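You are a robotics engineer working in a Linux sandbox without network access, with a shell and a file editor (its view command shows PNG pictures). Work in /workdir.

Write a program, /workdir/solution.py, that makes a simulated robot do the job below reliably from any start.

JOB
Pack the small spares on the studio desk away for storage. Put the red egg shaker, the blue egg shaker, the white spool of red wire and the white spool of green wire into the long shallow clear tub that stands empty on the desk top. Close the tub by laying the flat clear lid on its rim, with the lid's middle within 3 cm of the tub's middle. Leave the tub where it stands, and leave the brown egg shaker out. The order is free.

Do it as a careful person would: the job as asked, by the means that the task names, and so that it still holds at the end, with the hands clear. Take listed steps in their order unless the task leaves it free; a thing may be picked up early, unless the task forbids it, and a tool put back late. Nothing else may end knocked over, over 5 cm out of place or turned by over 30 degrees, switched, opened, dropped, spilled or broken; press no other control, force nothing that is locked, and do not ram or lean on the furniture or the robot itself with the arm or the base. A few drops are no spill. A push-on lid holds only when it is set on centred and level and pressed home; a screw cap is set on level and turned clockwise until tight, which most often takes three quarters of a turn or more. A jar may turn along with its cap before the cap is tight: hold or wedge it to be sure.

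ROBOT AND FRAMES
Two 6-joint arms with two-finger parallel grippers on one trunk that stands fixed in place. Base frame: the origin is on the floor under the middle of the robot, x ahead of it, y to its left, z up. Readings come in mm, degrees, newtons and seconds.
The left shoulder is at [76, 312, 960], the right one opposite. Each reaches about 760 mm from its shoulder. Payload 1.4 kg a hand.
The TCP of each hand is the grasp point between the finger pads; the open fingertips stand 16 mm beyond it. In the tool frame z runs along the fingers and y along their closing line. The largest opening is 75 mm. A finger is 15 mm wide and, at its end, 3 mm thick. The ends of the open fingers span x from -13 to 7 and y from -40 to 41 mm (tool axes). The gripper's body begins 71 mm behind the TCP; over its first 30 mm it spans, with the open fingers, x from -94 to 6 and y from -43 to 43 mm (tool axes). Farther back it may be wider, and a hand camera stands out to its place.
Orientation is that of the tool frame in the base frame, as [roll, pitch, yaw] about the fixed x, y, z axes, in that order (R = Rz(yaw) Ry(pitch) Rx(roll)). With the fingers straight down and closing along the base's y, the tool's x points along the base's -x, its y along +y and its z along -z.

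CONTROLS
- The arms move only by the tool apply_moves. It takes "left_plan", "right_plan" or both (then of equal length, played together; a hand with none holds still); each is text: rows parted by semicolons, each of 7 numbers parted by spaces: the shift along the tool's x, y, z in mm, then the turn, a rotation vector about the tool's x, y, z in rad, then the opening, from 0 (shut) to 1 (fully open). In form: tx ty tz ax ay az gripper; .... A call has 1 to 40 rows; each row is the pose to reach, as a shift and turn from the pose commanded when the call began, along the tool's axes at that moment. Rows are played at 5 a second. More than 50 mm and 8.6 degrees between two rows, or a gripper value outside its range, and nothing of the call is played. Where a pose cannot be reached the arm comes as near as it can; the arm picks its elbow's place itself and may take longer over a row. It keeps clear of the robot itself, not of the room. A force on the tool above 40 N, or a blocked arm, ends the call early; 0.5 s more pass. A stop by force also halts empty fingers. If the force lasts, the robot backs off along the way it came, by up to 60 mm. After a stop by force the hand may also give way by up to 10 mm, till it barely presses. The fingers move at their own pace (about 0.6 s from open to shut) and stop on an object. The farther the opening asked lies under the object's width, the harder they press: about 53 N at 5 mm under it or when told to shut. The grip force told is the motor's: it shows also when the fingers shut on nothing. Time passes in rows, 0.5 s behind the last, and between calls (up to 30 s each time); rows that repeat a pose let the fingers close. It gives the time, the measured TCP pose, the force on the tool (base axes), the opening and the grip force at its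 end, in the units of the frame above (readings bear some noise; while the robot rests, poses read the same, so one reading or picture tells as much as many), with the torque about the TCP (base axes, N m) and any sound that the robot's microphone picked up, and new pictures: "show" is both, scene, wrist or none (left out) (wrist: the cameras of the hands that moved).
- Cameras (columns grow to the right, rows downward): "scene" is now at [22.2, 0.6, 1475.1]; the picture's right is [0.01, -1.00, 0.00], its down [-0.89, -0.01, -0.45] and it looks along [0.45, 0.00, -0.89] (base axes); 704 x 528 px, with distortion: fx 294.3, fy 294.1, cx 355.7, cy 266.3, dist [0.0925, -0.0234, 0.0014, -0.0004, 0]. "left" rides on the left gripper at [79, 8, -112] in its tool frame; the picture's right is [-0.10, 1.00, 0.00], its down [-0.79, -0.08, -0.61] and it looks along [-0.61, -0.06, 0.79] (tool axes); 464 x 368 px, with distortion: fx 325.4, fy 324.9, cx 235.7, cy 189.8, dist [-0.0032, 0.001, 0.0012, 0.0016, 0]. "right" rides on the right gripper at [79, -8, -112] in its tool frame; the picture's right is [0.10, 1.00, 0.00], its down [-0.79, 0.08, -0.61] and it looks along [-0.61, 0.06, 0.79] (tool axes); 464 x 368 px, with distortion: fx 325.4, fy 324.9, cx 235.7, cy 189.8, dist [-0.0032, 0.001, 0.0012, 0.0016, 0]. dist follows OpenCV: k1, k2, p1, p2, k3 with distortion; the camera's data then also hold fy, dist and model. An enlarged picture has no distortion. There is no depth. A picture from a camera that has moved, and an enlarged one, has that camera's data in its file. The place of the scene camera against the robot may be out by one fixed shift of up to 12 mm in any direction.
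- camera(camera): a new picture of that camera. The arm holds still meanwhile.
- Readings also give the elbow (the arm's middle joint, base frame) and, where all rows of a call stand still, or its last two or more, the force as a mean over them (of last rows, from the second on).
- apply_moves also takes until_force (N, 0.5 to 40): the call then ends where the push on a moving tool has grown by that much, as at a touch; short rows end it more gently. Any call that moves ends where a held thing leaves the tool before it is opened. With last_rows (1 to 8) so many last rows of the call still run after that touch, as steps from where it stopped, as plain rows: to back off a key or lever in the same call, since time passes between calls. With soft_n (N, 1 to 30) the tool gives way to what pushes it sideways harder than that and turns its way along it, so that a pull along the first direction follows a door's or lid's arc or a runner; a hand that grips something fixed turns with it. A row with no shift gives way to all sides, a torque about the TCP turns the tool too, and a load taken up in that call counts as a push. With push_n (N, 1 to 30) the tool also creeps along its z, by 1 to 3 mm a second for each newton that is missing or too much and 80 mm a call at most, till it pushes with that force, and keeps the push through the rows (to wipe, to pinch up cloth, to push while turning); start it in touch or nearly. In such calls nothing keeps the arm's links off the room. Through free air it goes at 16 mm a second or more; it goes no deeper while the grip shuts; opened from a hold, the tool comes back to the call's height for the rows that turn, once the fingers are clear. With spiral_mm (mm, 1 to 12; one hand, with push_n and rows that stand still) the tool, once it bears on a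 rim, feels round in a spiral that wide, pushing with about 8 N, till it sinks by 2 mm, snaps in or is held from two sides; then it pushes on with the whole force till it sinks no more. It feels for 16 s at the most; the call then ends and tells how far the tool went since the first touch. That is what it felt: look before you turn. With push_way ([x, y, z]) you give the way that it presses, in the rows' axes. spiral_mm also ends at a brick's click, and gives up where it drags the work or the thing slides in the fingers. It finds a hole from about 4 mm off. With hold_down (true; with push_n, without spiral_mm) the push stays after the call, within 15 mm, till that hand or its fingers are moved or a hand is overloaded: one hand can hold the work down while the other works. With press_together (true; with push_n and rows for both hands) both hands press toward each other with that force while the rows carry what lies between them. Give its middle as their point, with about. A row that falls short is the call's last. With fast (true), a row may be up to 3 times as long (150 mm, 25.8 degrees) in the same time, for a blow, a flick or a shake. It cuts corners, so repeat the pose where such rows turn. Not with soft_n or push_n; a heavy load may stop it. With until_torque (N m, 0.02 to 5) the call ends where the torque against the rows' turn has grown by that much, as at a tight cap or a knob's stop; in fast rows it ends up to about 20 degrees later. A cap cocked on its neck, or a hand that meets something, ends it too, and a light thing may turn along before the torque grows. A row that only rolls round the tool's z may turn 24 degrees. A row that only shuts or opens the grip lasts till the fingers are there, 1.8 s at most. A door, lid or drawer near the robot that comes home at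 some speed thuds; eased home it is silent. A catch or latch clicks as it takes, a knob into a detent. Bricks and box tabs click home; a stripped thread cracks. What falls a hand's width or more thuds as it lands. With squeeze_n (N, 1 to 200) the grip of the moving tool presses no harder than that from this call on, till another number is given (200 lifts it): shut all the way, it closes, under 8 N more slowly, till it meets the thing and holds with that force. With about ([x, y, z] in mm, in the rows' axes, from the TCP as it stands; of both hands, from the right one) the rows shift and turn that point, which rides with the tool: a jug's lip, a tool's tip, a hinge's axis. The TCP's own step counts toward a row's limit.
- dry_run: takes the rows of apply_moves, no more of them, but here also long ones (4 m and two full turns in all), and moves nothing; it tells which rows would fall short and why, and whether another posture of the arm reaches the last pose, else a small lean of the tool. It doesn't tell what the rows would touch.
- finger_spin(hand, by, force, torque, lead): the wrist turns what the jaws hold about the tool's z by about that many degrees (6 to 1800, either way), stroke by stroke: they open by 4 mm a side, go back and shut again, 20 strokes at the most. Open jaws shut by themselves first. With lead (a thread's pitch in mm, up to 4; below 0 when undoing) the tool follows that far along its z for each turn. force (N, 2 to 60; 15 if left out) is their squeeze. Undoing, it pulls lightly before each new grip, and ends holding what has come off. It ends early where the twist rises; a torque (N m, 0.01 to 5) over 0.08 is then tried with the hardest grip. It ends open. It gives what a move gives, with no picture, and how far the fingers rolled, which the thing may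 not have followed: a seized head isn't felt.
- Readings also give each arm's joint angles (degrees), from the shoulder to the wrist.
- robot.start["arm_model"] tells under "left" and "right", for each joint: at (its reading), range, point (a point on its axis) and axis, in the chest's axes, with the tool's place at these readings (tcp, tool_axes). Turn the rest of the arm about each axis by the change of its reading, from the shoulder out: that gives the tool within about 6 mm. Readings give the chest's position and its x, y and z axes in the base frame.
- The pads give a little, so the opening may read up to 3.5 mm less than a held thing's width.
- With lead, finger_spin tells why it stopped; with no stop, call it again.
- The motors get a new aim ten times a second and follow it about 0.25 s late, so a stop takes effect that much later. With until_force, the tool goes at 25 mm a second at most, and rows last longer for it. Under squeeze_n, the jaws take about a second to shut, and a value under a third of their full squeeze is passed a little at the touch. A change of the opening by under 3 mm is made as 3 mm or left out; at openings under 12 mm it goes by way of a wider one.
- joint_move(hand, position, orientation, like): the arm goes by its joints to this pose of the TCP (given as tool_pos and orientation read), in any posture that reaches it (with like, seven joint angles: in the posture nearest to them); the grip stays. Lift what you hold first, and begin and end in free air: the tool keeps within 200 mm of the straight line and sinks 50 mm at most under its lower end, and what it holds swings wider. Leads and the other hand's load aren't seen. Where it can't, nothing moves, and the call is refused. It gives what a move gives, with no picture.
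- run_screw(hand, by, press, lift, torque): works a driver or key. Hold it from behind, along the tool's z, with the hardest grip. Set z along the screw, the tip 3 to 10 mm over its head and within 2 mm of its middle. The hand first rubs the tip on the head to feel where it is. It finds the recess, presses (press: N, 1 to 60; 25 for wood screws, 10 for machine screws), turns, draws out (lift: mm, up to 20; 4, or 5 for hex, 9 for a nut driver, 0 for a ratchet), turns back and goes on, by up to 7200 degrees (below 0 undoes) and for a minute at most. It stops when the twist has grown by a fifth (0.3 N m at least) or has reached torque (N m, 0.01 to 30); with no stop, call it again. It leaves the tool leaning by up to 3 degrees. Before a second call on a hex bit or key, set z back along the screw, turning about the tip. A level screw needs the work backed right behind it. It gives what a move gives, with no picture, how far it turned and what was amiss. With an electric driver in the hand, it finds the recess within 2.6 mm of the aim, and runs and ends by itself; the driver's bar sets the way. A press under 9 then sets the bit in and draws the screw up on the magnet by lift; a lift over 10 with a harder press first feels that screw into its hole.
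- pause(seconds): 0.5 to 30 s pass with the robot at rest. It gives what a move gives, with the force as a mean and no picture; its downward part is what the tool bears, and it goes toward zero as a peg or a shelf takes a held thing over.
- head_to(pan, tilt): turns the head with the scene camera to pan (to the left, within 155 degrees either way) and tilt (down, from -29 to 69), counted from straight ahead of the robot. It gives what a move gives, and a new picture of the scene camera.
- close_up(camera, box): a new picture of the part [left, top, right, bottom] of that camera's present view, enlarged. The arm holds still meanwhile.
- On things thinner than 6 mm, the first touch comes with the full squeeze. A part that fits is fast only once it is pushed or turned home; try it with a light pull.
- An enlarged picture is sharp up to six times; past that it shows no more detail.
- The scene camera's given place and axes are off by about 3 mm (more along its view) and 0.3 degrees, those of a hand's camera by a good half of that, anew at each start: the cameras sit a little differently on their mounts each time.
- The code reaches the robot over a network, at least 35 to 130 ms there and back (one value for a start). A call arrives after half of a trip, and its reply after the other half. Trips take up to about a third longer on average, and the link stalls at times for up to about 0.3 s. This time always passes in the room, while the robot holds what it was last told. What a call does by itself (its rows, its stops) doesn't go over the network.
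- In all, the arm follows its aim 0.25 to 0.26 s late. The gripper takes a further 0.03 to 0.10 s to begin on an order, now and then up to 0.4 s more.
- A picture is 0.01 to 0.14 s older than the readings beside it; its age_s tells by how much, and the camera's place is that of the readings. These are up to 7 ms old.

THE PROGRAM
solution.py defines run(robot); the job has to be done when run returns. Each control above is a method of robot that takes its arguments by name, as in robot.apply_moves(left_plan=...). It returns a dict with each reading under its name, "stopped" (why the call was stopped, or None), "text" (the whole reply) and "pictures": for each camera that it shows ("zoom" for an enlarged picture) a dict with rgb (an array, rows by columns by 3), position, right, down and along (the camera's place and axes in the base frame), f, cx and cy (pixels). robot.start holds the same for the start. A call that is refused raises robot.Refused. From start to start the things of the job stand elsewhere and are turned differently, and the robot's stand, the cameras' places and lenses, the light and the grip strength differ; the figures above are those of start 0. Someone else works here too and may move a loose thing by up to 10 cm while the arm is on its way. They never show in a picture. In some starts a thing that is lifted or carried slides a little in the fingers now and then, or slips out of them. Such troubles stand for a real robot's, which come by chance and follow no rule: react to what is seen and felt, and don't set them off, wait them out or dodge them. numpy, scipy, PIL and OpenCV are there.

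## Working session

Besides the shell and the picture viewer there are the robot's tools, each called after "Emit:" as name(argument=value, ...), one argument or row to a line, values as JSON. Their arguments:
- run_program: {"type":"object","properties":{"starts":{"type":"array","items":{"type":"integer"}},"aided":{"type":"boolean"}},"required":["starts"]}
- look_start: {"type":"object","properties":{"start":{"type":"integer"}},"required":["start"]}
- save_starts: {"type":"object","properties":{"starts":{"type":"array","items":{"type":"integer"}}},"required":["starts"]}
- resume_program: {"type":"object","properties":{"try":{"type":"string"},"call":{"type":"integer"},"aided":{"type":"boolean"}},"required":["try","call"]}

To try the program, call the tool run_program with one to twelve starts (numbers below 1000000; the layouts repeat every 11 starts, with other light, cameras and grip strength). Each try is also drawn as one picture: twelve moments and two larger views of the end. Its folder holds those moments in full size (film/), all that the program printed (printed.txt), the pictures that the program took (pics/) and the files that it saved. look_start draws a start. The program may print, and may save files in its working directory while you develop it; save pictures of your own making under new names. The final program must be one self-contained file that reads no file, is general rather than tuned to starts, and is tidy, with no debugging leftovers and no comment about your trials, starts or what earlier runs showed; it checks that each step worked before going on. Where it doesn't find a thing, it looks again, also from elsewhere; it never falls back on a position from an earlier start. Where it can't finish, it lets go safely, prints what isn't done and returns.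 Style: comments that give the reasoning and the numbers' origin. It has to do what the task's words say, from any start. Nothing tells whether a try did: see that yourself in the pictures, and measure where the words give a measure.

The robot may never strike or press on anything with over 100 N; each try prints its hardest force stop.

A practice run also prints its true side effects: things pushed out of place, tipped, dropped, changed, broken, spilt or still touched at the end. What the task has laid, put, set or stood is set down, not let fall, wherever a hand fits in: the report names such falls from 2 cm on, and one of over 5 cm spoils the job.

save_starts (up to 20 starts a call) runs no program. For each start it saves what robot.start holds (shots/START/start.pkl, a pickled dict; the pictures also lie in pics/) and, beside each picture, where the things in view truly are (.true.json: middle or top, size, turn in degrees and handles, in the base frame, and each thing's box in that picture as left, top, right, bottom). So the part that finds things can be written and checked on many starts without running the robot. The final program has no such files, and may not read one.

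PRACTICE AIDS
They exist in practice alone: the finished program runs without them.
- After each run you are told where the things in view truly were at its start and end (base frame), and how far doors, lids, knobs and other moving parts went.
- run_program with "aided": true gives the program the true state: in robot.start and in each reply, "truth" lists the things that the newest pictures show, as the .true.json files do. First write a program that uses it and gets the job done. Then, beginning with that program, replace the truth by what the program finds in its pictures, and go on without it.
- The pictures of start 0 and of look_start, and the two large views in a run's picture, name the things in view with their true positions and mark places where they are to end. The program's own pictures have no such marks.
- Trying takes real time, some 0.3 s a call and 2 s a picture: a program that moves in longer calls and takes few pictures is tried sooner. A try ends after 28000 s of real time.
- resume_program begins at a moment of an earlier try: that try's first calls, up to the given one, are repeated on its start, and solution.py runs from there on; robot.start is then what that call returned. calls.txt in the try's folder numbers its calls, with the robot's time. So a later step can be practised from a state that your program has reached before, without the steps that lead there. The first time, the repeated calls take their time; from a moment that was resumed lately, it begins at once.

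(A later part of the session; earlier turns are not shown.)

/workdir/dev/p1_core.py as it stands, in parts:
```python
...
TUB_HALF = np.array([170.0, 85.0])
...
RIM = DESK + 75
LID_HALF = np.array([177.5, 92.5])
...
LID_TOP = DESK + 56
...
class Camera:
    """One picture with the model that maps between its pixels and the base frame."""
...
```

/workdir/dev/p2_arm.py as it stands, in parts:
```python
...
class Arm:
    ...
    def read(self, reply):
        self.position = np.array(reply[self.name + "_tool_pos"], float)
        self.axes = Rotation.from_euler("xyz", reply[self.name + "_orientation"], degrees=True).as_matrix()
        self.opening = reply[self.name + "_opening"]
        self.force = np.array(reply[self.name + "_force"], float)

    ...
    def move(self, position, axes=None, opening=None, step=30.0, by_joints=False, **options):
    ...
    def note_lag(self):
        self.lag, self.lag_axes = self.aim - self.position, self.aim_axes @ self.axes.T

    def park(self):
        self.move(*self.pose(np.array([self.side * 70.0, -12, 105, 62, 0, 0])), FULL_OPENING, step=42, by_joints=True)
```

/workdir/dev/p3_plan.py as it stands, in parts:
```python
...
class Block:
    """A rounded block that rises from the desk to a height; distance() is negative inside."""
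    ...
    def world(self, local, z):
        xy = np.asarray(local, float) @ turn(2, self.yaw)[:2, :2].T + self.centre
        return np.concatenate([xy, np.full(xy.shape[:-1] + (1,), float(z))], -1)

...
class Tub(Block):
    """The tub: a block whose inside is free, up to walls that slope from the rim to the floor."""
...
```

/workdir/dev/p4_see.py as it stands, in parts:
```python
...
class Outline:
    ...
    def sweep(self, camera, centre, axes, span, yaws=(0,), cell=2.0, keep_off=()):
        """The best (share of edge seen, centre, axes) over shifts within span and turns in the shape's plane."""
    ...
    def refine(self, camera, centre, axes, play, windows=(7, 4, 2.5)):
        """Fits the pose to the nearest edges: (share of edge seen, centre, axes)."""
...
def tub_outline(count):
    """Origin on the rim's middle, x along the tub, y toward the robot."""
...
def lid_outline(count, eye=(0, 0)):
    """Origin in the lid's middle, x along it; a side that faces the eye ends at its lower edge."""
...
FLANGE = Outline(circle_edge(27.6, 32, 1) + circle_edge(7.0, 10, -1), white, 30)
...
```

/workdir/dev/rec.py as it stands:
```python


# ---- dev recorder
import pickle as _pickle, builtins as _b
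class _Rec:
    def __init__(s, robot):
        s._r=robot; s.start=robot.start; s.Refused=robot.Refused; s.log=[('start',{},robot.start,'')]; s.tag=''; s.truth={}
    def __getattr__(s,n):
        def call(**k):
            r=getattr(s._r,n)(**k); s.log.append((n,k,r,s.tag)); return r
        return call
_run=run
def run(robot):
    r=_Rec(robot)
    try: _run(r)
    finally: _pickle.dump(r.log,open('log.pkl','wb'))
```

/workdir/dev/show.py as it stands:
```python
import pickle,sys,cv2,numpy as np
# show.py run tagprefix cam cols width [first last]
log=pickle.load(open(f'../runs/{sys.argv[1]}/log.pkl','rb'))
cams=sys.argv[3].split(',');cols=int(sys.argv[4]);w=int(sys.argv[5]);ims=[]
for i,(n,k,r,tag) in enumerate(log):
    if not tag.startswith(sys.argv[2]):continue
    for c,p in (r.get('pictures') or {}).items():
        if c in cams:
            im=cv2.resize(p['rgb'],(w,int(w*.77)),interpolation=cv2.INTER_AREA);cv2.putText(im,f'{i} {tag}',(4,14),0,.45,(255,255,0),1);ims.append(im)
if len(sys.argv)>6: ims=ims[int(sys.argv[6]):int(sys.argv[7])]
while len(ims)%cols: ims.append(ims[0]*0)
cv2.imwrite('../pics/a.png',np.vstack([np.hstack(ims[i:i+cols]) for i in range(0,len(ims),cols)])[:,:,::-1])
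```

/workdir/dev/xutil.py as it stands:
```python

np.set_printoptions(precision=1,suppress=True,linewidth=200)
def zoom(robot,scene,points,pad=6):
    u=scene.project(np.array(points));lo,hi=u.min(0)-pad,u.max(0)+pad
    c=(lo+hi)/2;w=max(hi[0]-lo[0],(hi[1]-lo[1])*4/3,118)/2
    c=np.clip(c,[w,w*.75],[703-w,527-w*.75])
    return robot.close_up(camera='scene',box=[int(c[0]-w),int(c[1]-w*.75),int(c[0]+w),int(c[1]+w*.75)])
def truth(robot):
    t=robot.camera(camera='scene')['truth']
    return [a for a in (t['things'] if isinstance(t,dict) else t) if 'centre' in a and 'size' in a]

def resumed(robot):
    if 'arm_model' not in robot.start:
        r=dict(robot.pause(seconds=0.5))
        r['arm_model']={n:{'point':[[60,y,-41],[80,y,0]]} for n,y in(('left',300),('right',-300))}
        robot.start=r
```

View /workdir/start0/pics/000_scene.png

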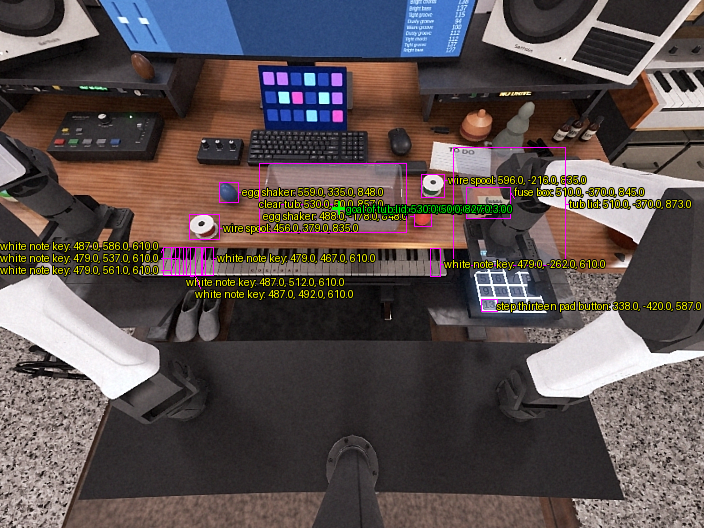

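```bash
cd /workdir/dev; python3 show.py 005_start5 survey zoom 2 640; cp ../pics/a.png ../pics/b.png; python3 show.py 005_start5 p left,right 6 260
```

```text
(no output)
```

View /workdir/pics/b.png

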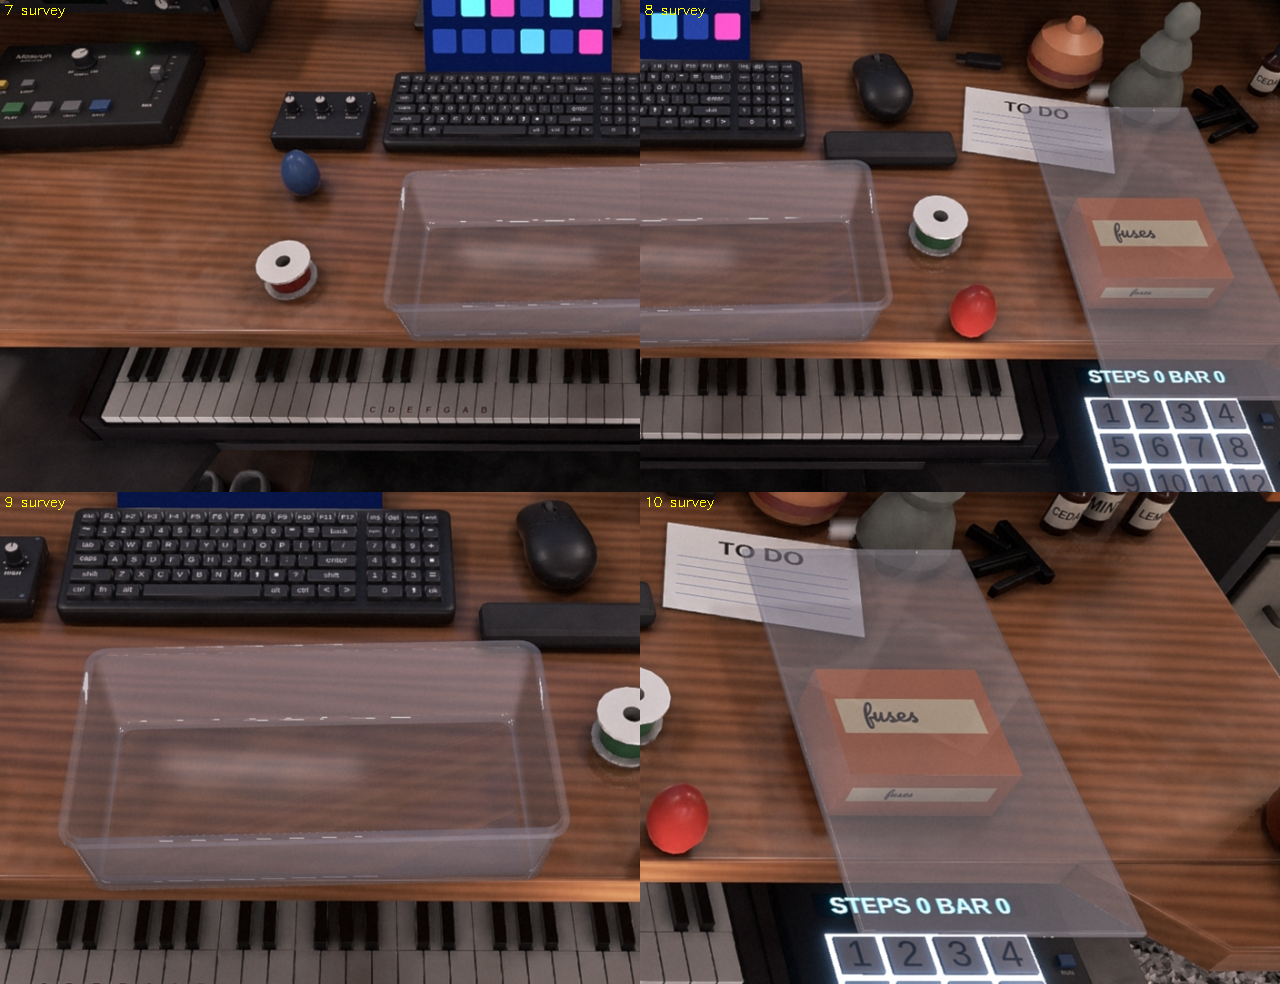

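View /workdir/pics/a.png

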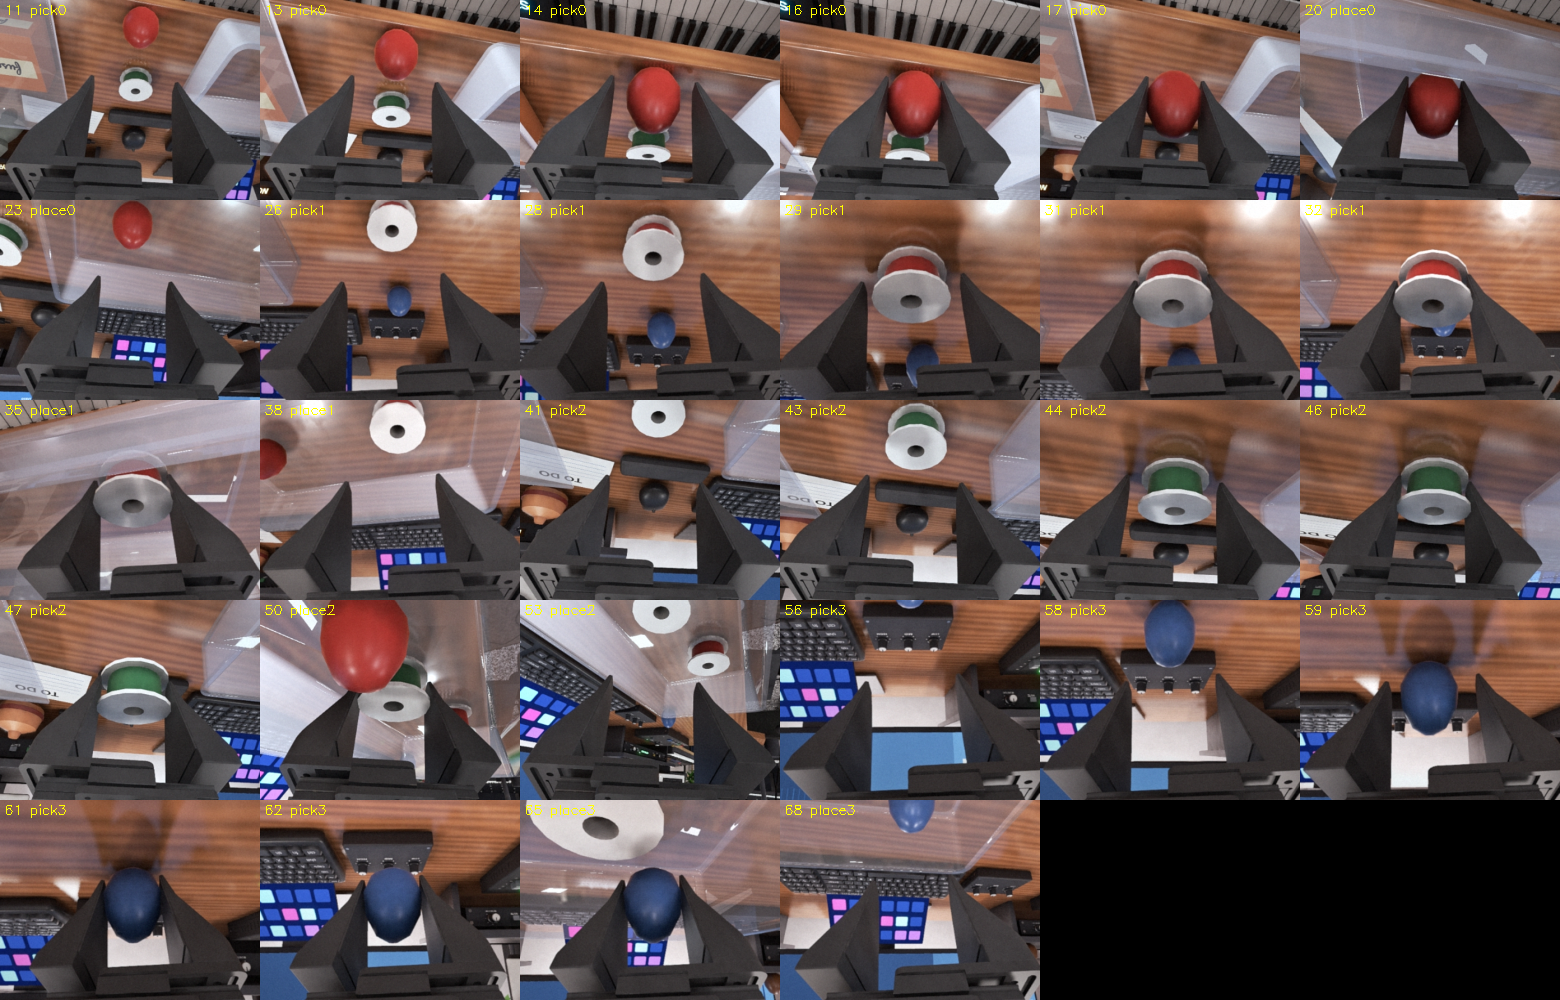

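```bash
cd /workdir/dev; cat > x3.py <<'E'
def run(robot):
    arms={n:Arm(robot,n) for n in('left','right')}
    for a in arms.values():
        a.move(a.position+[-15,0,60]);a.park();a.note_lag()
    robot.tag='scene'
    scene=Camera(robot.head_to(pan=0,tilt=52)['pictures']['scene'])
    T=truth(robot);D={t['name']:t for t in T}
    tub=Tub(D['clear tub']['centre'],(D['clear tub']['yaw']+90)%180);lid=Block(D['tub lid']['centre'],0,LID_HALF,LID_TOP)
    robot.tag='left';zoom(robot,scene,[[400,-20,820],[400,560,820],[760,560,870],[760,-20,870]])
    robot.tag='right';zoom(robot,scene,[[400,60,820],[400,-480,820],[760,-480,870],[760,60,870]])
    C=np.array([[1,1],[1,-1],[-1,-1],[-1,1]])
    robot.tag='tub';zoom(robot,scene,tub.world(C*(TUB_HALF+25),RIM))
    robot.tag='lid';zoom(robot,scene,lid.world(C*(LID_HALF+25),LID_TOP))
    robot.tag='desk';zoom(robot,scene,[[400,560,820],[400,-600,820],[760,-600,870],[760,560,870]])
E
cat p1_core.py p2_arm.py p3_plan.py p4_see.py xutil.py x3.py rec.py > ../solution.py
```

```text
(no output)
```

Emit:
run_program(
  starts=[22,23,24,25,26,27,28,29,30,31,32],
  aided=true,
)

```text
start 22: the program ran to its end; ended at 11 s after 11 calls; force stops 0; side effects: none; picture: runs/007_start22/film.png
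truly, at the start (base frame, mm): wire spool middle [456.0, 379.0, 835.0], turned 134.0 degrees; clear tub top [530.0, 50.0, 823.0], turned 0.0 degrees; egg shaker middle [559.0, 335.0, 848.0], turned 56.0 degrees; egg shaker middle [488.0, -178.0, 848.0], turned -135.0 degrees; wire spool middle [596.0, -216.0, 835.0], turned 10.0 degrees; tub lid middle [510.0, -370.0, 873.0], turned -90.0 degrees; clear tub middle [530.0, 50.0, 857.0], turned 0.0 degrees; fuse box middle [510.0, -370.0, 845.0], turned -90.0 degrees; white note key middle [479.0, 537.0, 610.0], slid to -0.0 (shut 0.0, open 9.0); white note key middle [479.0, 561.0, 610.0], slid to -0.0 (shut 0.0, open 9.0); white note key middle [487.0, 512.0, 610.0], slid to -0.0 (shut 0.0, open 9.0); white note key middle [487.0, 492.0, 610.0], slid to -0.0 (shut 0.0, open 9.0); white note key middle [479.0, 467.0, 610.0], slid to -0.0 (shut 0.0, open 9.0); step thirteen pad button middle [338.0, -420.0, 587.0], slid to -0.0 (shut 0.0, open 3.0); white note key middle [487.0, 586.0, 610.0], slid to -0.0 (shut 0.0, open 9.0); white note key middle [479.0, -262.0, 610.0], slid to -0.0 (shut 0.0, open 9.0)
truly, at the end (base frame, mm): wire spool middle [456.0, 379.0, 835.0], turned 134.0 degrees; clear tub top [530.0, 50.0, 823.0], turned 0.0 degrees; egg shaker middle [559.0, 335.0, 848.0], turned 56.0 degrees; egg shaker middle [488.0, -178.0, 848.0], turned -135.0 degrees; wire spool middle [596.0, -216.0, 835.0], turned 10.0 degrees; tub lid middle [510.0, -370.0, 873.0], turned -90.0 degrees; clear tub middle [530.0, 50.0, 857.0], turned 0.0 degrees; guitar pick middle [380.0, -639.0, 821.0], turned -90.0 degrees; copper tumbler middle [440.0, -675.0, 888.0], turned -90.0 degrees; fuse box middle [510.0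, -370.0, 845.0], turned -90.0 degrees
truly, parts that move: white note key slides from 0 (shut) to 9 (open) mm: -0 at the start, -0 to -0 on the way, -0 at the end; step thirteen pad button slides from 0 (shut) to 3 (open) mm: -0 at the start, -0 to -0 on the way, -0 at the end; step nine pad button slides from 0 (shut) to 3 (open) mm: -0 at the start, -0 to -0 on the way, -0 at the end; step five pad button slides from 0 (shut) to 3 (open) mm: -0 at the start, -0 to -0 on the way, -0 at the end; step fourteen pad button slides from 0 (shut) to 3 (open) mm: -0 at the start, -0 to -0 on the way, -0 at the end

start 23: the program ran to its end; ended at 11 s after 11 calls; force stops 0; side effects: none; picture: runs/007_start23/film.png
truly, at the start (base frame, mm): wire spool middle [531.0, 291.0, 835.0], turned 102.0 degrees; clear tub top [577.0, 28.0, 823.0], turned 2.0 degrees; egg shaker middle [546.0, 377.0, 848.0], turned -26.0 degrees; egg shaker middle [544.0, -238.0, 848.0], turned -175.0 degrees; wire spool middle [620.0, -205.0, 835.0], turned 29.0 degrees; tub lid middle [560.0, -370.0, 873.0], turned -90.0 degrees; clear tub middle [577.0, 28.0, 857.0], turned 2.0 degrees; fuse box middle [560.0, -370.0, 845.0], turned -90.0 degrees; step thirteen pad button middle [388.0, -420.0, 587.0], slid to -0.0 (shut 0.0, open 3.0); white note key middle [529.0, 537.0, 610.0], slid to -0.0 (shut 0.0, open 9.0); white note key middle [529.0, 561.0, 610.0], slid to -0.0 (shut 0.0, open 9.0); white note key middle [529.0, 467.0, 610.0], slid to -0.0 (shut 0.0, open 9.0); white note key middle [537.0, 512.0, 610.0], slid to -0.0 (shut 0.0, open 9.0); white note key middle [537.0, 492.0, 610.0], slid to -0.0 (shut 0.0, open 9.0); step nine pad button middle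 [432.0, -420.0, 587.0], slid to -0.0 (shut 0.0, open 3.0); white note key middle [537.0, 586.0, 610.0], slid to -0.0 (shut 0.0, open 9.0)
truly, at the end (base frame, mm): wire spool middle [531.0, 291.0, 835.0], turned 102.0 degrees; clear tub top [577.0, 28.0, 823.0], turned 2.0 degrees; egg shaker middle [546.0, 377.0, 848.0], turned -26.0 degrees; egg shaker middle [544.0, -238.0, 848.0], turned -175.0 degrees; wire spool middle [620.0, -205.0, 835.0], turned 29.0 degrees; tub lid middle [560.0, -370.0, 873.0], turned -90.0 degrees; clear tub middle [577.0, 28.0, 857.0], turned 2.0 degrees; guitar pick middle [430.0, -639.0, 821.0], turned -90.0 degrees; copper tumbler middle [490.0, -675.0, 888.0], turned -90.0 degrees
truly, parts that move: step thirteen pad button slides from 0 (shut) to 3 (open) mm: -0 at the start, -0 to -0 on the way, -0 at the end; white note key slides from 0 (shut) to 9 (open) mm: -0 at the start, -0 to -0 on the way, -0 at the end; step nine pad button slides from 0 (shut) to 3 (open) mm: -0 at the start, -0 to -0 on the way, -0 at the end; step fourteen pad button slides from 0 (shut) to 3 (open) mm: -0 at the start, -0 to -0 on the way, -0 at the end; step five pad button slides from 0 (shut) to 3 (open) mm: -0 at the start, -0 to -0 on the way, -0 at the end; step ten pad button slides from 0 (shut) to 3 (open) mm: -0 at the start, -0 to -0 on the way, -0 at the end

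start 24: the program ran to its end; ended at 12 s after 11 calls; force stops 0; side effects: none; picture: runs/007_start24/film.png
truly, at the start (base frame, mm): wire spool middle [524.0, 351.0, 835.0], turned -123.0 degrees; clear tub top [530.0, 50.0, 823.0], turned 0.0 degrees; egg shaker middle [541.0, 445.0, 848.0], turned -176.0 degrees; egg shaker middle [461.0, -218.0, 848.0], turned -163.0 degrees; wire spool middle [555.0, -187.0, 835.0], turned 93.0 degrees; tub lid middle [510.0, -370.0, 873.0], turned -90.0 degrees; clear tub middle [530.0, 50.0, 857.0], turned 0.0 degrees; fuse box middle [510.0, -370.0, 845.0], turned -90.0 degrees; white note key middle [479.0, 537.0, 610.0], slid to -0.0 (shut 0.0, open 9.0); white note key middle [479.0, 561.0, 610.0], slid to -0.0 (shut 0.0, open 9.0); white note key middle [487.0, 512.0, 610.0], slid to -0.0 (shut 0.0, open 9.0); white note key middle [487.0, 492.0, 610.0], slid to -0.0 (shut 0.0, open 9.0); step thirteen pad button middle [338.0, -420.0, 587.0], slid to -0.0 (shut 0.0, open 3.0); white note key middle [479.0, 467.0, 610.0], slid to -0.0 (shut 0.0, open 9.0); white note key middle [487.0, 586.0, 610.0], slid to -0.0 (shut 0.0, open 9.0); white note key middle [479.0, -262.0, 610.0], slid to -0.0 (shut 0.0, open 9.0)
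truly, at the end (base frame, mm): wire spool middle [524.0, 351.0, 835.0], turned -123.0 degrees; clear tub top [530.0, 50.0, 823.0], turned 0.0 degrees; egg shaker middle [541.0, 445.0, 848.0], turned -176.0 degrees; egg shaker middle [461.0, -218.0, 848.0], turned -163.0 degrees; wire spool middle [555.0, -187.0, 835.0], turned 93.0 degrees; tub lid middle [510.0, -370.0, 873.0], turned -90.0 degrees; clear tub middle [530.0, 50.0, 857.0], turned 0.0 degrees; guitar pick middle [380.0, -639.0, 821.0], turned -90.0 degrees; copper tumbler middle [440.0, -675.0, 888.0], turned -90.0 degrees; fuse box middle [510.0, -370.0, 845.0], turned -90.0 degrees
truly, parts that move: white note key slides from 0 (shut) to 9 (open) mm: -0 at the start, -0 to -0 on the way, -0 at the end; step thirteen pad button slides from 0 (shut) to 3 (open) mm: -0 at the start, -0 to -0 on the way, -0 at the end; step nine pad button slides from 0 (shut) to 3 (open) mm: -0 at the start, -0 to -0 on the way, -0 at the end; step five pad button slides from 0 (shut) to 3 (open) mm: -0 at the start, -0 to -0 on the way, -0 at the end; step fourteen pad button slides from 0 (shut) to 3 (open) mm: -0 at the start, -0 to -0 on the way, -0 at the end

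start 25: the program ran to its end; ended at 12 s after 11 calls; force stops 0; side effects: none; picture: runs/007_start25/film.png
truly, at the start (base frame, mm): wire spool middle [532.0, 232.0, 835.0], turned -67.0 degrees; clear tub top [594.0, -9.0, 823.0], turned -2.0 degrees; egg shaker middle [628.0, 337.0, 848.0], turned 90.0 degrees; egg shaker middle [546.0, -242.0, 848.0], turned -151.0 degrees; wire spool middle [657.0, -262.0, 835.0], turned -3.0 degrees; tub lid middle [560.0, -420.0, 873.0], turned -90.0 degrees; clear tub middle [594.0, -9.0, 857.0], turned -2.0 degrees; fuse box middle [560.0, -420.0, 845.0], turned -90.0 degrees; white note key middle [529.0, 323.0, 610.0], slid to -0.0 (shut 0.0, open 9.0); white note key middle [529.0, 346.0, 610.0], slid to -0.0 (shut 0.0, open 9.0); white note key middle [537.0, 298.0, 610.0], slid to -0.0 (shut 0.0, open 9.0); controller d key middle [529.0, 252.0, 610.0], slid to -0.0 (shut 0.0, open 9.0); controller c key middle [537.0, 278.0, 610.0], slid to -0.0 (shut 0.0, open 9.0); white note key middle [537.0, 372.0, 610.0], slid to -0.0 (shut 0.0, open 9.0); controller e key middle [537.0, 227.0, 610.0], slid to -0.0 (shut 0.0, open 9.0); black note key middle [571.0, 311.0, 617.0], slid to -0.0 (shut 0.0, open 9.0)
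truly, at the end (base frame, mm): wire spool middle [532.0, 232.0, 835.0], turned -67.0 degrees; clear tub top [594.0, -9.0, 823.0], turned -2.0 degrees; egg shaker middle [628.0, 337.0, 848.0], turned 90.0 degrees; egg shaker middle [546.0, -242.0, 848.0], turned -151.0 degrees; wire spool middle [657.0, -262.0, 835.0], turned -3.0 degrees; tub lid middle [560.0, -420.0, 873.0], turned -90.0 degrees; clear tub middle [594.0, -9.0, 857.0], turned -2.0 degrees; guitar pick middle [430.0, -689.0, 821.0], turned -90.0 degrees; copper tumbler middle [490.0, -725.0, 888.0], turned -90.0 degrees
truly, parts that move: white note key slides from 0 (shut) to 9 (open) mm: -0 at the start, -0 to -0 on the way, -0 at the end; controller d key slides from 0 (shut) to 9 (open) mm: -0 at the start, -0 to -0 on the way, -0 at the end; controller c key slides from 0 (shut) to 9 (open) mm: -0 at the start, -0 to -0 on the way, -0 at the end; controller e key slides from 0 (shut) to 9 (open) mm: -0 at the start, -0 to -0 on the way, -0 at the end; black note key slides from 0 (shut) to 9 (open) mm: -0 at the start, -0 to -0 on the way, -0 at the end; step thirteen pad button slides from 0 (shut) to 3 (open) mm: -0 at the start, -0 to -0 on the way, -0 at the end; step nine pad button slides from 0 (shut) to 3 (open) mm: -0 at the start, -0 to -0 on the way, -0 at the end

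start 26: the program ran to its end; ended at 11 s after 11 calls; force stops 0; side effects: none; picture: runs/007_start26/film.png
truly, at the start (base frame, mm): wire spool middle [552.0, 271.0, 835.0], turned -32.0 degrees; clear tub top [580.0, 50.0, 823.0], turned 0.0 degrees; egg shaker middle [555.0, -220.0, 848.0], turned 34.0 degrees; wire spool middle [645.0, -214.0, 835.0], turned 64.0 degrees; tub lid middle [560.0, -370.0, 873.0], turned -90.0 degrees; clear tub middle [580.0, 50.0, 857.0], turned 0.0 degrees; fuse box middle [560.0, -370.0, 845.0], turned -90.0 degrees; controller d key middle [529.0, 302.0, 610.0], slid to -0.0 (shut 0.0, open 9.0); controller e key middle [537.0, 277.0, 610.0], slid to -0.0 (shut 0.0, open 9.0); controller c key middle [537.0, 328.0, 610.0], slid to -0.0 (shut 0.0, open 9.0); controller f key middle [537.0, 257.0, 610.0], slid to -0.0 (shut 0.0, open 9.0); controller g key middle [529.0, 232.0, 610.0], slid to -0.0 (shut 0.0, open 9.0); white note key middle [537.0, 348.0, 610.0], slid to -0.0 (shut 0.0, open 9.0); white note key middle [529.0, 373.0, 610.0], slid to -0.0 (shut 0.0, open 9.0); controller a key middle [529.0, 208.0, 610.0], slid to -0.0 (shut 0.0, open 9.0); black note key middle [571.0, 291.0, 617.0], slid to -0.0 (shut 0.0, open 9.0)
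truly, at the end (base frame, mm): wire spool middle [552.0, 271.0, 835.0], turned -32.0 degrees; clear tub top [580.0, 50.0, 823.0], turned 0.0 degrees; egg shaker middle [532.0, 383.0, 848.0], turned -108.0 degrees; egg shaker middle [555.0, -220.0, 848.0], turned 34.0 degrees; wire spool middle [645.0, -214.0, 835.0], turned 64.0 degrees; tub lid middle [560.0, -370.0, 873.0], turned -90.0 degrees; clear tub middle [580.0, 50.0, 857.0], turned 0.0 degrees; guitar pick middle [430.0, -639.0, 821.0], turned -90.0 degrees; copper tumbler middle [490.0, -675.0, 888.0], turned -90.0 degrees
truly, parts that move: controller d key slides from 0 (shut) to 9 (open) mm: -0 at the start, -0 to -0 on the way, -0 at the end; controller e key slides from 0 (shut) to 9 (open) mm: -0 at the start, -0 to -0 on the way, -0 at the end; controller c key slides from 0 (shut) to 9 (open) mm: -0 at the start, -0 to -0 on the way, -0 at the end; controller f key slides from 0 (shut) to 9 (open) mm: -0 at the start, -0 to -0 on the way, -0 at the end; controller g key slides from 0 (shut) to 9 (open) mm: -0 at the start, -0 to -0 on the way, -0 at the end; white note key slides from 0 (shut) to 9 (open) mm: -0 at the start, -0 to -0 on the way, -0 at the end; controller a key slides from 0 (shut) to 9 (open) mm: -0 at the start, -0 to -0 on the way, -0 at the end; black note key slides from 0 (shut) to 9 (open) mm: -0 at the start, -0 to -0 on the way, -0 at the end

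start 27: the program ran to its end; ended at 11 s after 11 calls; force stops 0; side effects: none; picture: runs/007_start27/film.png
truly, at the start (base frame, mm): wire spool middle [539.0, 328.0, 835.0], turned -129.0 degrees; clear tub top [542.0, 27.0, 823.0], turned 2.0 degrees; egg shaker middle [669.0, 342.0, 848.0], turned 110.0 degrees; egg shaker middle [490.0, -236.0, 848.0], turned -70.0 degrees; wire spool middle [602.0, -221.0, 835.0], turned 32.0 degrees; tub lid middle [560.0, -420.0, 873.0], turned -90.0 degrees; clear tub middle [542.0, 27.0, 857.0], turned 2.0 degrees; fuse box middle [560.0, -420.0, 845.0], turned -90.0 degrees; white note key middle [529.0, 511.0, 610.0], slid to -0.0 (shut 0.0, open 9.0); white note key middle [529.0, 487.0, 610.0], slid to -0.0 (shut 0.0, open 9.0); white note key middle [529.0, 581.0, 610.0], slid to -0.0 (shut 0.0, open 9.0); white note key middle [537.0, 536.0, 610.0], slid to -0.0 (shut 0.0, open 9.0); white note key middle [537.0, 556.0, 610.0], slid to -0.0 (shut 0.0, open 9.0); white note key middle [537.0, 462.0, 610.0], slid to -0.0 (shut 0.0, open 9.0); white note key middle [537.0, 607.0, 610.0], slid to -0.0 (shut 0.0, open 9.0); white note key middle [537.0, 442.0, 610.0], slid to -0.0 (shut 0.0, open 9.0)
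truly, at the end (base frame, mm): wire spool middle [539.0, 328.0, 835.0], turned -129.0 degrees; clear tub top [542.0, 27.0, 823.0], turned 2.0 degrees; egg shaker middle [669.0, 342.0, 848.0], turned 110.0 degrees; egg shaker middle [490.0, -236.0, 848.0], turned -70.0 degrees; wire spool middle [602.0, -221.0, 835.0], turned 32.0 degrees; tub lid middle [560.0, -420.0, 873.0], turned -90.0 degrees; clear tub middle [542.0, 27.0, 857.0], turned 2.0 degrees; guitar pick middle [430.0, -689.0, 821.0], turned -90.0 degrees; copper tumbler middle [490.0, -725.0, 888.0], turned -90.0 degrees
truly, parts that move: white note key slides from 0 (shut) to 9 (open) mm: -0 at the start, -0 to -0 on the way, -0 at the end; step thirteen pad button slides from 0 (shut) to 3 (open) mm: -0 at the start, -0 to -0 on the way, -0 at the end; step nine pad button slides from 0 (shut) to 3 (open) mm: -0 at the start, -0 to -0 on the way, -0 at the end

start 28: the program ran to its end; ended at 12 s after 11 calls; force stops 0; side effects: none; picture: runs/007_start28/film.png
truly, at the start (base frame, mm): wire spool middle [446.0, 316.0, 835.0], turned 173.0 degrees; clear tub top [530.0, 50.0, 823.0], turned 0.0 degrees; egg shaker middle [518.0, 287.0, 848.0], turned -176.0 degrees; egg shaker middle [438.0, -204.0, 848.0], turned -84.0 degrees; wire spool middle [596.0, -192.0, 835.0], turned -40.0 degrees; tub lid middle [510.0, -370.0, 873.0], turned -90.0 degrees; clear tub middle [530.0, 50.0, 857.0], turned 0.0 degrees; fuse box middle [510.0, -370.0, 845.0], turned -90.0 degrees; controller d key middle [479.0, 302.0, 610.0], slid to -0.0 (shut 0.0, open 9.0); controller e key middle [487.0, 277.0, 610.0], slid to -0.0 (shut 0.0, open 9.0); controller c key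 middle [487.0, 328.0, 610.0], slid to -0.0 (shut 0.0, open 9.0); controller f key middle [487.0, 257.0, 610.0], slid to -0.0 (shut 0.0, open 9.0); white note key middle [487.0, 348.0, 610.0], slid to -0.0 (shut 0.0, open 9.0); black note key middle [521.0, 291.0, 617.0], slid to -0.0 (shut 0.0, open 9.0); black note key middle [521.0, 314.0, 617.0], slid to -0.0 (shut 0.0, open 9.0); controller g key middle [479.0, 232.0, 610.0], slid to -0.0 (shut 0.0, open 9.0)
truly, at the end (base frame, mm): wire spool middle [446.0, 316.0, 835.0], turned 173.0 degrees; clear tub top [530.0, 50.0, 823.0], turned 0.0 degrees; egg shaker middle [518.0, 287.0, 848.0], turned -176.0 degrees; egg shaker middle [438.0, -204.0, 848.0], turned -84.0 degrees; wire spool middle [596.0, -192.0, 835.0], turned -40.0 degrees; tub lid middle [510.0, -370.0, 873.0], turned -90.0 degrees; clear tub middle [530.0, 50.0, 857.0], turned 0.0 degrees; guitar pick middle [380.0, -639.0, 821.0], turned -90.0 degrees; copper tumbler middle [440.0, -675.0, 888.0], turned -90.0 degrees; fuse box middle [510.0, -370.0, 845.0], turned -90.0 degrees
truly, parts that move: controller d key slides from 0 (shut) to 9 (open) mm: -0 at the start, -0 to -0 on the way, -0 at the end; controller e key slides from 0 (shut) to 9 (open) mm: -0 at the start, -0 to -0 on the way, -0 at the end; controller c key slides from 0 (shut) to 9 (open) mm: -0 at the start, -0 to -0 on the way, -0 at the end; controller f key slides from 0 (shut) to 9 (open) mm: -0 at the start, -0 to -0 on the way, -0 at the end; white note key slides from 0 (shut) to 9 (open) mm: -0 at the start, -0 to -0 on the way, -0 at the end; black note key slides from 0 (shut) to 9 (open) mm: -0 at the start, -0 to -0 on the way, -0 at the end; controller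 g key slides from 0 (shut) to 9 (open) mm: -0 at the start, -0 to -0 on the way, -0 at the end; step thirteen pad button slides from 0 (shut) to 3 (open) mm: -0 at the start, -0 to -0 on the way, -0 at the end

start 29: the program ran to its end; ended at 11 s after 11 calls; force stops 0; side effects: none; picture: runs/007_start29/film.png
truly, at the start (base frame, mm): wire spool middle [475.0, 377.0, 835.0], turned -176.0 degrees; clear tub top [530.0, 0.0, 823.0], turned 0.0 degrees; egg shaker middle [596.0, 319.0, 848.0], turned 169.0 degrees; egg shaker middle [502.0, -253.0, 848.0], turned 105.0 degrees; wire spool middle [576.0, -277.0, 835.0], turned 104.0 degrees; tub lid middle [510.0, -420.0, 873.0], turned -90.0 degrees; clear tub middle [530.0, 0.0, 857.0], turned 0.0 degrees; fuse box middle [510.0, -420.0, 845.0], turned -90.0 degrees; white note key middle [479.0, 511.0, 610.0], slid to -0.0 (shut 0.0, open 9.0); white note key middle [479.0, 487.0, 610.0], slid to -0.0 (shut 0.0, open 9.0); white note key middle [487.0, 536.0, 610.0], slid to -0.0 (shut 0.0, open 9.0); white note key middle [487.0, 556.0, 610.0], slid to -0.0 (shut 0.0, open 9.0); white note key middle [479.0, 581.0, 610.0], slid to -0.0 (shut 0.0, open 9.0); white note key middle [487.0, 462.0, 610.0], slid to -0.0 (shut 0.0, open 9.0); white note key middle [487.0, 442.0, 610.0], slid to -0.0 (shut 0.0, open 9.0); black note key middle [521.0, 523.0, 617.0], slid to -0.0 (shut 0.0, open 9.0)
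truly, at the end (base frame, mm): wire spool middle [475.0, 377.0, 835.0], turned -176.0 degrees; clear tub top [530.0, 0.0, 823.0], turned 0.0 degrees; egg shaker middle [596.0, 319.0, 848.0], turned 169.0 degrees; egg shaker middle [502.0, -253.0, 848.0], turned 105.0 degrees; wire spool middle [576.0, -277.0, 835.0], turned 104.0 degrees; tub lid middle [510.0, -420.0, 873.0], turned -90.0 degrees; clear tub middle [530.0, 0.0, 857.0], turned 0.0 degrees; guitar pick middle [380.0, -689.0, 821.0], turned -90.0 degrees; copper tumbler middle [440.0, -725.0, 888.0], turned -90.0 degrees; fuse box middle [510.0, -420.0, 845.0], turned -90.0 degrees
truly, parts that move: white note key slides from 0 (shut) to 9 (open) mm: -0 at the start, -0 to -0 on the way, -0 at the end; black note key slides from 0 (shut) to 9 (open) mm: -0 at the start, -0 to -0 on the way, -0 at the end; step thirteen pad button slides from 0 (shut) to 3 (open) mm: -0 at the start, -0 to -0 on the way, -0 at the end

start 30: the program ran to its end; ended at 11 s after 11 calls; force stops 0; side effects: none; picture: runs/007_start30/film.png
truly, at the start (base frame, mm): wire spool middle [530.0, 355.0, 835.0], turned -177.0 degrees; clear tub top [536.0, 31.0, 823.0], turned -178.0 degrees; egg shaker middle [595.0, 303.0, 848.0], turned -93.0 degrees; egg shaker middle [504.0, -285.0, 848.0], turned -102.0 degrees; wire spool middle [584.0, -272.0, 835.0], turned -173.0 degrees; tub lid middle [510.0, -420.0, 873.0], turned -90.0 degrees; clear tub middle [536.0, 31.0, 857.0], turned -178.0 degrees; fuse box middle [510.0, -420.0, 845.0], turned -90.0 degrees; white note key middle [479.0, 511.0, 610.0], slid to -0.0 (shut 0.0, open 9.0); white note key middle [479.0, 487.0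, 610.0], slid to -0.0 (shut 0.0, open 9.0); white note key middle [487.0, 536.0, 610.0], slid to -0.0 (shut 0.0, open 9.0); white note key middle [487.0, 462.0, 610.0], slid to -0.0 (shut 0.0, open 9.0); white note key middle [487.0, 556.0, 610.0], slid to -0.0 (shut 0.0, open 9.0); white note key middle [479.0, 581.0, 610.0], slid to -0.0 (shut 0.0, open 9.0); white note key middle [487.0, 442.0, 610.0], slid to -0.0 (shut 0.0, open 9.0); white note key middle [479.0, 417.0, 610.0], slid to -0.0 (shut 0.0, open 9.0)
truly, at the end (base frame, mm): wire spool middle [530.0, 355.0, 835.0], turned -177.0 degrees; clear tub top [536.0, 31.0, 823.0], turned -178.0 degrees; egg shaker middle [595.0, 303.0, 848.0], turned -93.0 degrees; egg shaker middle [504.0, -285.0, 848.0], turned -102.0 degrees; wire spool middle [584.0, -272.0, 835.0], turned -173.0 degrees; tub lid middle [510.0, -420.0, 873.0], turned -90.0 degrees; clear tub middle [536.0, 31.0, 857.0], turned -178.0 degrees; guitar pick middle [380.0, -689.0, 821.0], turned -90.0 degrees; copper tumbler middle [440.0, -725.0, 888.0], turned -90.0 degrees; fuse box middle [510.0, -420.0, 845.0], turned -90.0 degrees
truly, parts that move: white note key slides from 0 (shut) to 9 (open) mm: -0 at the start, -0 to -0 on the way, -0 at the end; black note key slides from 0 (shut) to 9 (open) mm: -0 at the start, -0 to -0 on the way, -0 at the end; step thirteen pad button slides from 0 (shut) to 3 (open) mm: -0 at the start, -0 to -0 on the way, -0 at the end

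start 31: the program ran to its end; ended at 11 s after 11 calls; force stops 0; side effects: none; picture: runs/007_start31/film.png
truly, at the start (base frame, mm): wire spool middle [549.0, 352.0, 835.0], turned -161.0 degrees; clear tub top [590.0, 76.0, 823.0], turned 7.0 degrees; egg shaker middle [663.0, 308.0, 848.0], turned 40.0 degrees; egg shaker middle [526.0, -276.0, 848.0], turned -76.0 degrees; wire spool middle [616.0, -262.0, 835.0], turned 128.0 degrees; tub lid middle [560.0, -420.0, 873.0], turned -90.0 degrees; clear tub middle [590.0, 76.0, 857.0], turned 7.0 degrees; fuse box middle [560.0, -420.0, 845.0], turned -90.0 degrees; white note key middle [529.0, 511.0, 610.0], slid to -0.0 (shut 0.0, open 9.0); white note key middle [529.0, 487.0, 610.0], slid to -0.0 (shut 0.0, open 9.0); white note key middle [537.0, 536.0, 610.0], slid to -0.0 (shut 0.0, open 9.0); white note key middle [529.0, 581.0, 610.0], slid to -0.0 (shut 0.0, open 9.0); white note key middle [537.0, 556.0, 610.0], slid to -0.0 (shut 0.0, open 9.0); white note key middle [537.0, 462.0, 610.0], slid to -0.0 (shut 0.0, open 9.0); white note key middle [537.0, 442.0, 610.0], slid to -0.0 (shut 0.0, open 9.0); white note key middle [529.0, 417.0, 610.0], slid to -0.0 (shut 0.0, open 9.0)
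truly, at the end (base frame, mm): wire spool middle [549.0, 352.0, 835.0], turned -161.0 degrees; clear tub top [590.0, 76.0, 823.0], turned 7.0 degrees; egg shaker middle [663.0, 308.0, 848.0], turned 40.0 degrees; egg shaker middle [526.0, -276.0, 848.0], turned -76.0 degrees; wire spool middle [616.0, -262.0, 835.0], turned 128.0 degrees; tub lid middle [560.0, -420.0, 873.0], turned -90.0 degrees; clear tub middle [590.0, 76.0, 857.0], turned 7.0 degrees; guitar pick middle [430.0, -689.0, 821.0], turned -90.0 degrees; copper tumbler middle [490.0, -725.0, 888.0], turned -90.0 degrees
truly, parts that move: white note key slides from 0 (shut) to 9 (open) mm: -0 at the start, -0 to -0 on the way, -0 at the end; step thirteen pad button slides from 0 (shut) to 3 (open) mm: -0 at the start, -0 to -0 on the way, -0 at the end; step nine pad button slides from 0 (shut) to 3 (open) mm: -0 at the start, -0 to -0 on the way, -0 at the end

start 32: the program ran to its end; ended at 11 s after 11 calls; force stops 0; side effects: none; picture: runs/007_start32/film.png
truly, at the start (base frame, mm): wire spool middle [520.0, 275.0, 835.0], turned 150.0 degrees; clear tub top [505.0, 35.0, 823.0], turned 0.0 degrees; egg shaker middle [634.0, 293.0, 848.0], turned -5.0 degrees; egg shaker middle [462.0, -236.0, 848.0], turned -70.0 degrees; wire spool middle [550.0, -177.0, 835.0], turned 178.0 degrees; tub lid middle [510.0, -370.0, 873.0], turned -90.0 degrees; clear tub middle [505.0, 35.0, 857.0], turned 0.0 degrees; fuse box middle [510.0, -370.0, 845.0], turned -90.0 degrees; white note key middle [479.0, 537.0, 610.0], slid to -0.0 (shut 0.0, open 9.0); white note key middle [479.0, 561.0, 610.0], slid to -0.0 (shut 0.0, open 9.0); white note key middle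 [487.0, 512.0, 610.0], slid to -0.0 (shut 0.0, open 9.0); white note key middle [479.0, 467.0, 610.0], slid to -0.0 (shut 0.0, open 9.0); white note key middle [487.0, 492.0, 610.0], slid to -0.0 (shut 0.0, open 9.0); white note key middle [487.0, 586.0, 610.0], slid to -0.0 (shut 0.0, open 9.0); white note key middle [487.0, 442.0, 610.0], slid to -0.0 (shut 0.0, open 9.0); step thirteen pad button middle [338.0, -420.0, 587.0], slid to -0.0 (shut 0.0, open 3.0)
truly, at the end (base frame, mm): wire spool middle [520.0, 275.0, 835.0], turned 150.0 degrees; clear tub top [505.0, 35.0, 823.0], turned 0.0 degrees; egg shaker middle [634.0, 293.0, 848.0], turned -5.0 degrees; egg shaker middle [462.0, -236.0, 848.0], turned -70.0 degrees; wire spool middle [550.0, -177.0, 835.0], turned 178.0 degrees; tub lid middle [510.0, -370.0, 873.0], turned -90.0 degrees; clear tub middle [505.0, 35.0, 857.0], turned 0.0 degrees; guitar pick middle [380.0, -639.0, 821.0], turned -90.0 degrees; copper tumbler middle [440.0, -675.0, 888.0], turned -90.0 degrees; fuse box middle [510.0, -370.0, 845.0], turned -90.0 degrees
truly, parts that move: white note key slides from 0 (shut) to 9 (open) mm: -0 at the start, -0 to -0 on the way, -0 at the end; step thirteen pad button slides from 0 (shut) to 3 (open) mm: -0 at the start, -0 to -0 on the way, -0 at the end; step nine pad button slides from 0 (shut) to 3 (open) mm: -0 at the start, -0 to -0 on the way, -0 at the end; step five pad button slides from 0 (shut) to 3 (open) mm: -0 at the start, -0 to -0 on the way, -0 at the end; step fourteen pad button slides from 0 (shut) to 3 (open) mm: -0 at the start, -0 to -0 on the way, -0 at the end
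```

```bash
cd /workdir/dev
cat > lib.py <<'E'
import pickle,time,json,glob,sys
import numpy as np
np.set_printoptions(precision=1,suppress=True,linewidth=200)
def yaw(a): return round(np.degrees(np.arctan2(a[1,0],a[0,0])),1)
def tilt(a): return np.degrees(a[:2,2])
def load(run): return pickle.load(open(f'/workdir/runs/{run}/log.pkl','rb'))
def things(r):
    t=r.get('truth') or []
    return [a for a in (t['things'] if isinstance(t,dict) else t) if 'centre' in a and 'size' in a]
def tagged(log,tag): return [r for n,k,r,t in log if t==tag and r.get('pictures')]
E
cat > t2.py <<'E'
from lib import *
exec(''.join(open(f).read() for f in('p1_core.py','p2_arm.py','p3_plan.py','p4_see.py')))
ims=[]
for st in range(22,33):
    log=load(f'007_start{st}');T=things(tagged(log,'scene')[-1]);D={t['name']:t for t in T}
    Z=lambda tag:Camera(tagged(log,tag)[0]['pictures']['zoom'])
    ims.append(cv2.resize(Z('desk').rgb[100:-100],(500,230)))
    tt=np.r_[D['clear tub']['centre'][:2],RIM];lt=np.array(D['tub lid']['centre'])
    c=Z('tub');s,p,a=tub_outline(6).sweep(c,tt,np.eye(3),(30,30),range(80,101,2),cell=3)
    s,p,a=tub_outline(16).refine(c,p,a,(10,10,0,0,0,3));o=f'{st} tub {s:.2f} {(p-tt)[:2]} {yaw(a)-90-(D["clear tub"]["yaw"]+90)%180+90:.1f}'
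    s,p,a=tub_outline(16).refine(c,p,a,(10,10,10,0,0,3));o+=f' free {s:.2f} {p-tt}'
    c=Z('lid');s,p,a=lid_outline(5).sweep(c,lt,np.eye(3),(30,30),range(-6,7,3),cell=3)
    O=lid_outline(14,(c.position-p)@a)
    s,p,a=O.refine(c,p,a,(10,10,0,0,0,3));o+=f' | lid {s:.2f} {(p-lt)[:2]} {yaw(a)}'
    s,p,a=O.refine(c,p,a,(10,10,10,0,0,3));o+=f' free {s:.2f} {p-lt} | spools'
    for t in T:
        if t['name']=='wire spool':
            e=np.array(t['centre'])+[0,0,15];c=Z('left' if e[1]>0 else 'right')
            s,p,a=FLANGE.sweep(c,e,np.eye(3),30,cell=1.5);s,p,a=FLANGE.refine(c,p,a,(5,5,0,0,0,0),(4,2.5));o+=f' {s:.2f} {(p-e)[:2]}'
    print(o)
ims.append(ims[0]*0)
cv2.imwrite('../pics/a.png',np.vstack([np.hstack(ims[i:i+3]) for i in range(0,12,3)])[:,:,::-1])
print(Z('desk').rgb.shape, Z('desk').f)
E
python3 t2.py
```

```text
22 tub 0.60 [ 1.4 -2.8] 0.0 free 1.00 [-7.6 -0.8  9.4] | lid 0.52 [-0.2  5.2] -0.1 free 0.77 [  6.   -4.4 -12.9] | spools 0.79 [-1.6 -1.8] 0.81 [-2.4  1.9]
23 tub 0.60 [-4.3 -5.1] -0.1 free 0.99 [-15.6  -2.4  10.7] | lid 0.52 [-9.7  1.8] -0.4 free 0.77 [ -2.7  -7.6 -12.5] | spools 0.86 [-5.9 -2. ] 0.83 [-10.3  -1.1]
24 tub 0.80 [6.2 3.6] 0.3 free 1.00 [-7.5 -1.6 13.8] | lid 0.81 [ 3.5 -2.5] -0.1 free 0.76 [ 5.1 -4.6 -3.3] | spools 0.79 [-0.1 -0.8] 0.81 [ 3.  -1.2]
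25 tub 0.62 [-3.2  0.3] 0.0 free 1.00 [-9.9 -1.6  6.6] | lid 0.39 [-2.2  2.1] 0.8 free 0.76 [  4.6  -5.6 -11. ] | spools 0.83 [-6.1 -4.2] 0.81 [-5.3  0.9]
26 tub 0.65 [-3.3  4.5] 0.4 free 1.00 [-10.3   1.8   7. ] | lid 0.43 [-1.1  4.1] 0.4 free 0.76 [  6.8  -2.1 -13.9] | spools 0.83 [-7.4  0.5] 0.81 [-4.7  5.3]
27 tub 0.61 [-6.9  0.8] -0.8 free 0.99 [-12.6  -1.4   6.3] | lid 0.50 [-10.7   7.9] 0.1 free 0.86 [ -0.8  -6.8 -17.6] | spools 0.81 [-6.7 -3.4] 0.83 [-12.9   1.7]
28 tub 0.75 [2.8 0.7] 0.0 free 1.00 [-8.7 -3.6 11.5] | lid 0.42 [-0.1 -3.1] -0.3 free 0.77 [ 4.1 -7.  -8.5] | spools 0.76 [-1.8 -3.5] 0.81 [-1.1 -2.1]
29 tub 0.60 [ 4.1 -4.6] 0.1 free 1.00 [-5.6 -1.7  9.8] | lid 0.42 [ 3.8 -0.8] -0.4 free 0.82 [ 7.8 -5.3 -7.2] | spools 0.81 [-1.  -4.6] 0.86 [ 1.4 -0.6]
30 tub 0.60 [ 1.9 -0.4] 0.0 free 1.00 [-9.8  2.3 11.6] | lid 0.43 [-0.9  3.2] -0.6 free 0.79 [ 3.2 -1.5 -7.7] | spools 0.76 [-2.8  2.3] 0.83 [-1.9  3.5]
31 tub 0.94 [-6.8 -1.4] 0.0 free 0.94 [-6.  -1.3 -0.8] | lid 0.48 [-4.9 10.3] 0.0 free 0.75 [  5.5  -3.2 -16.6] | spools 0.83 [-7.7 -7.7] 0.86 [-8.9  5. ]
32 tub 0.60 [-8.   7.1] 0.2 free 0.96 [-13.5   4.9   6.3] | lid 0.52 [-5.7 12.1] 0.3 free 0.89 [  1.5   1.  -14.9] | spools 0.86 [-12.2   2.8] 0.88 [-10.6   7.8]
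(525, 704, 3) 433.5
```

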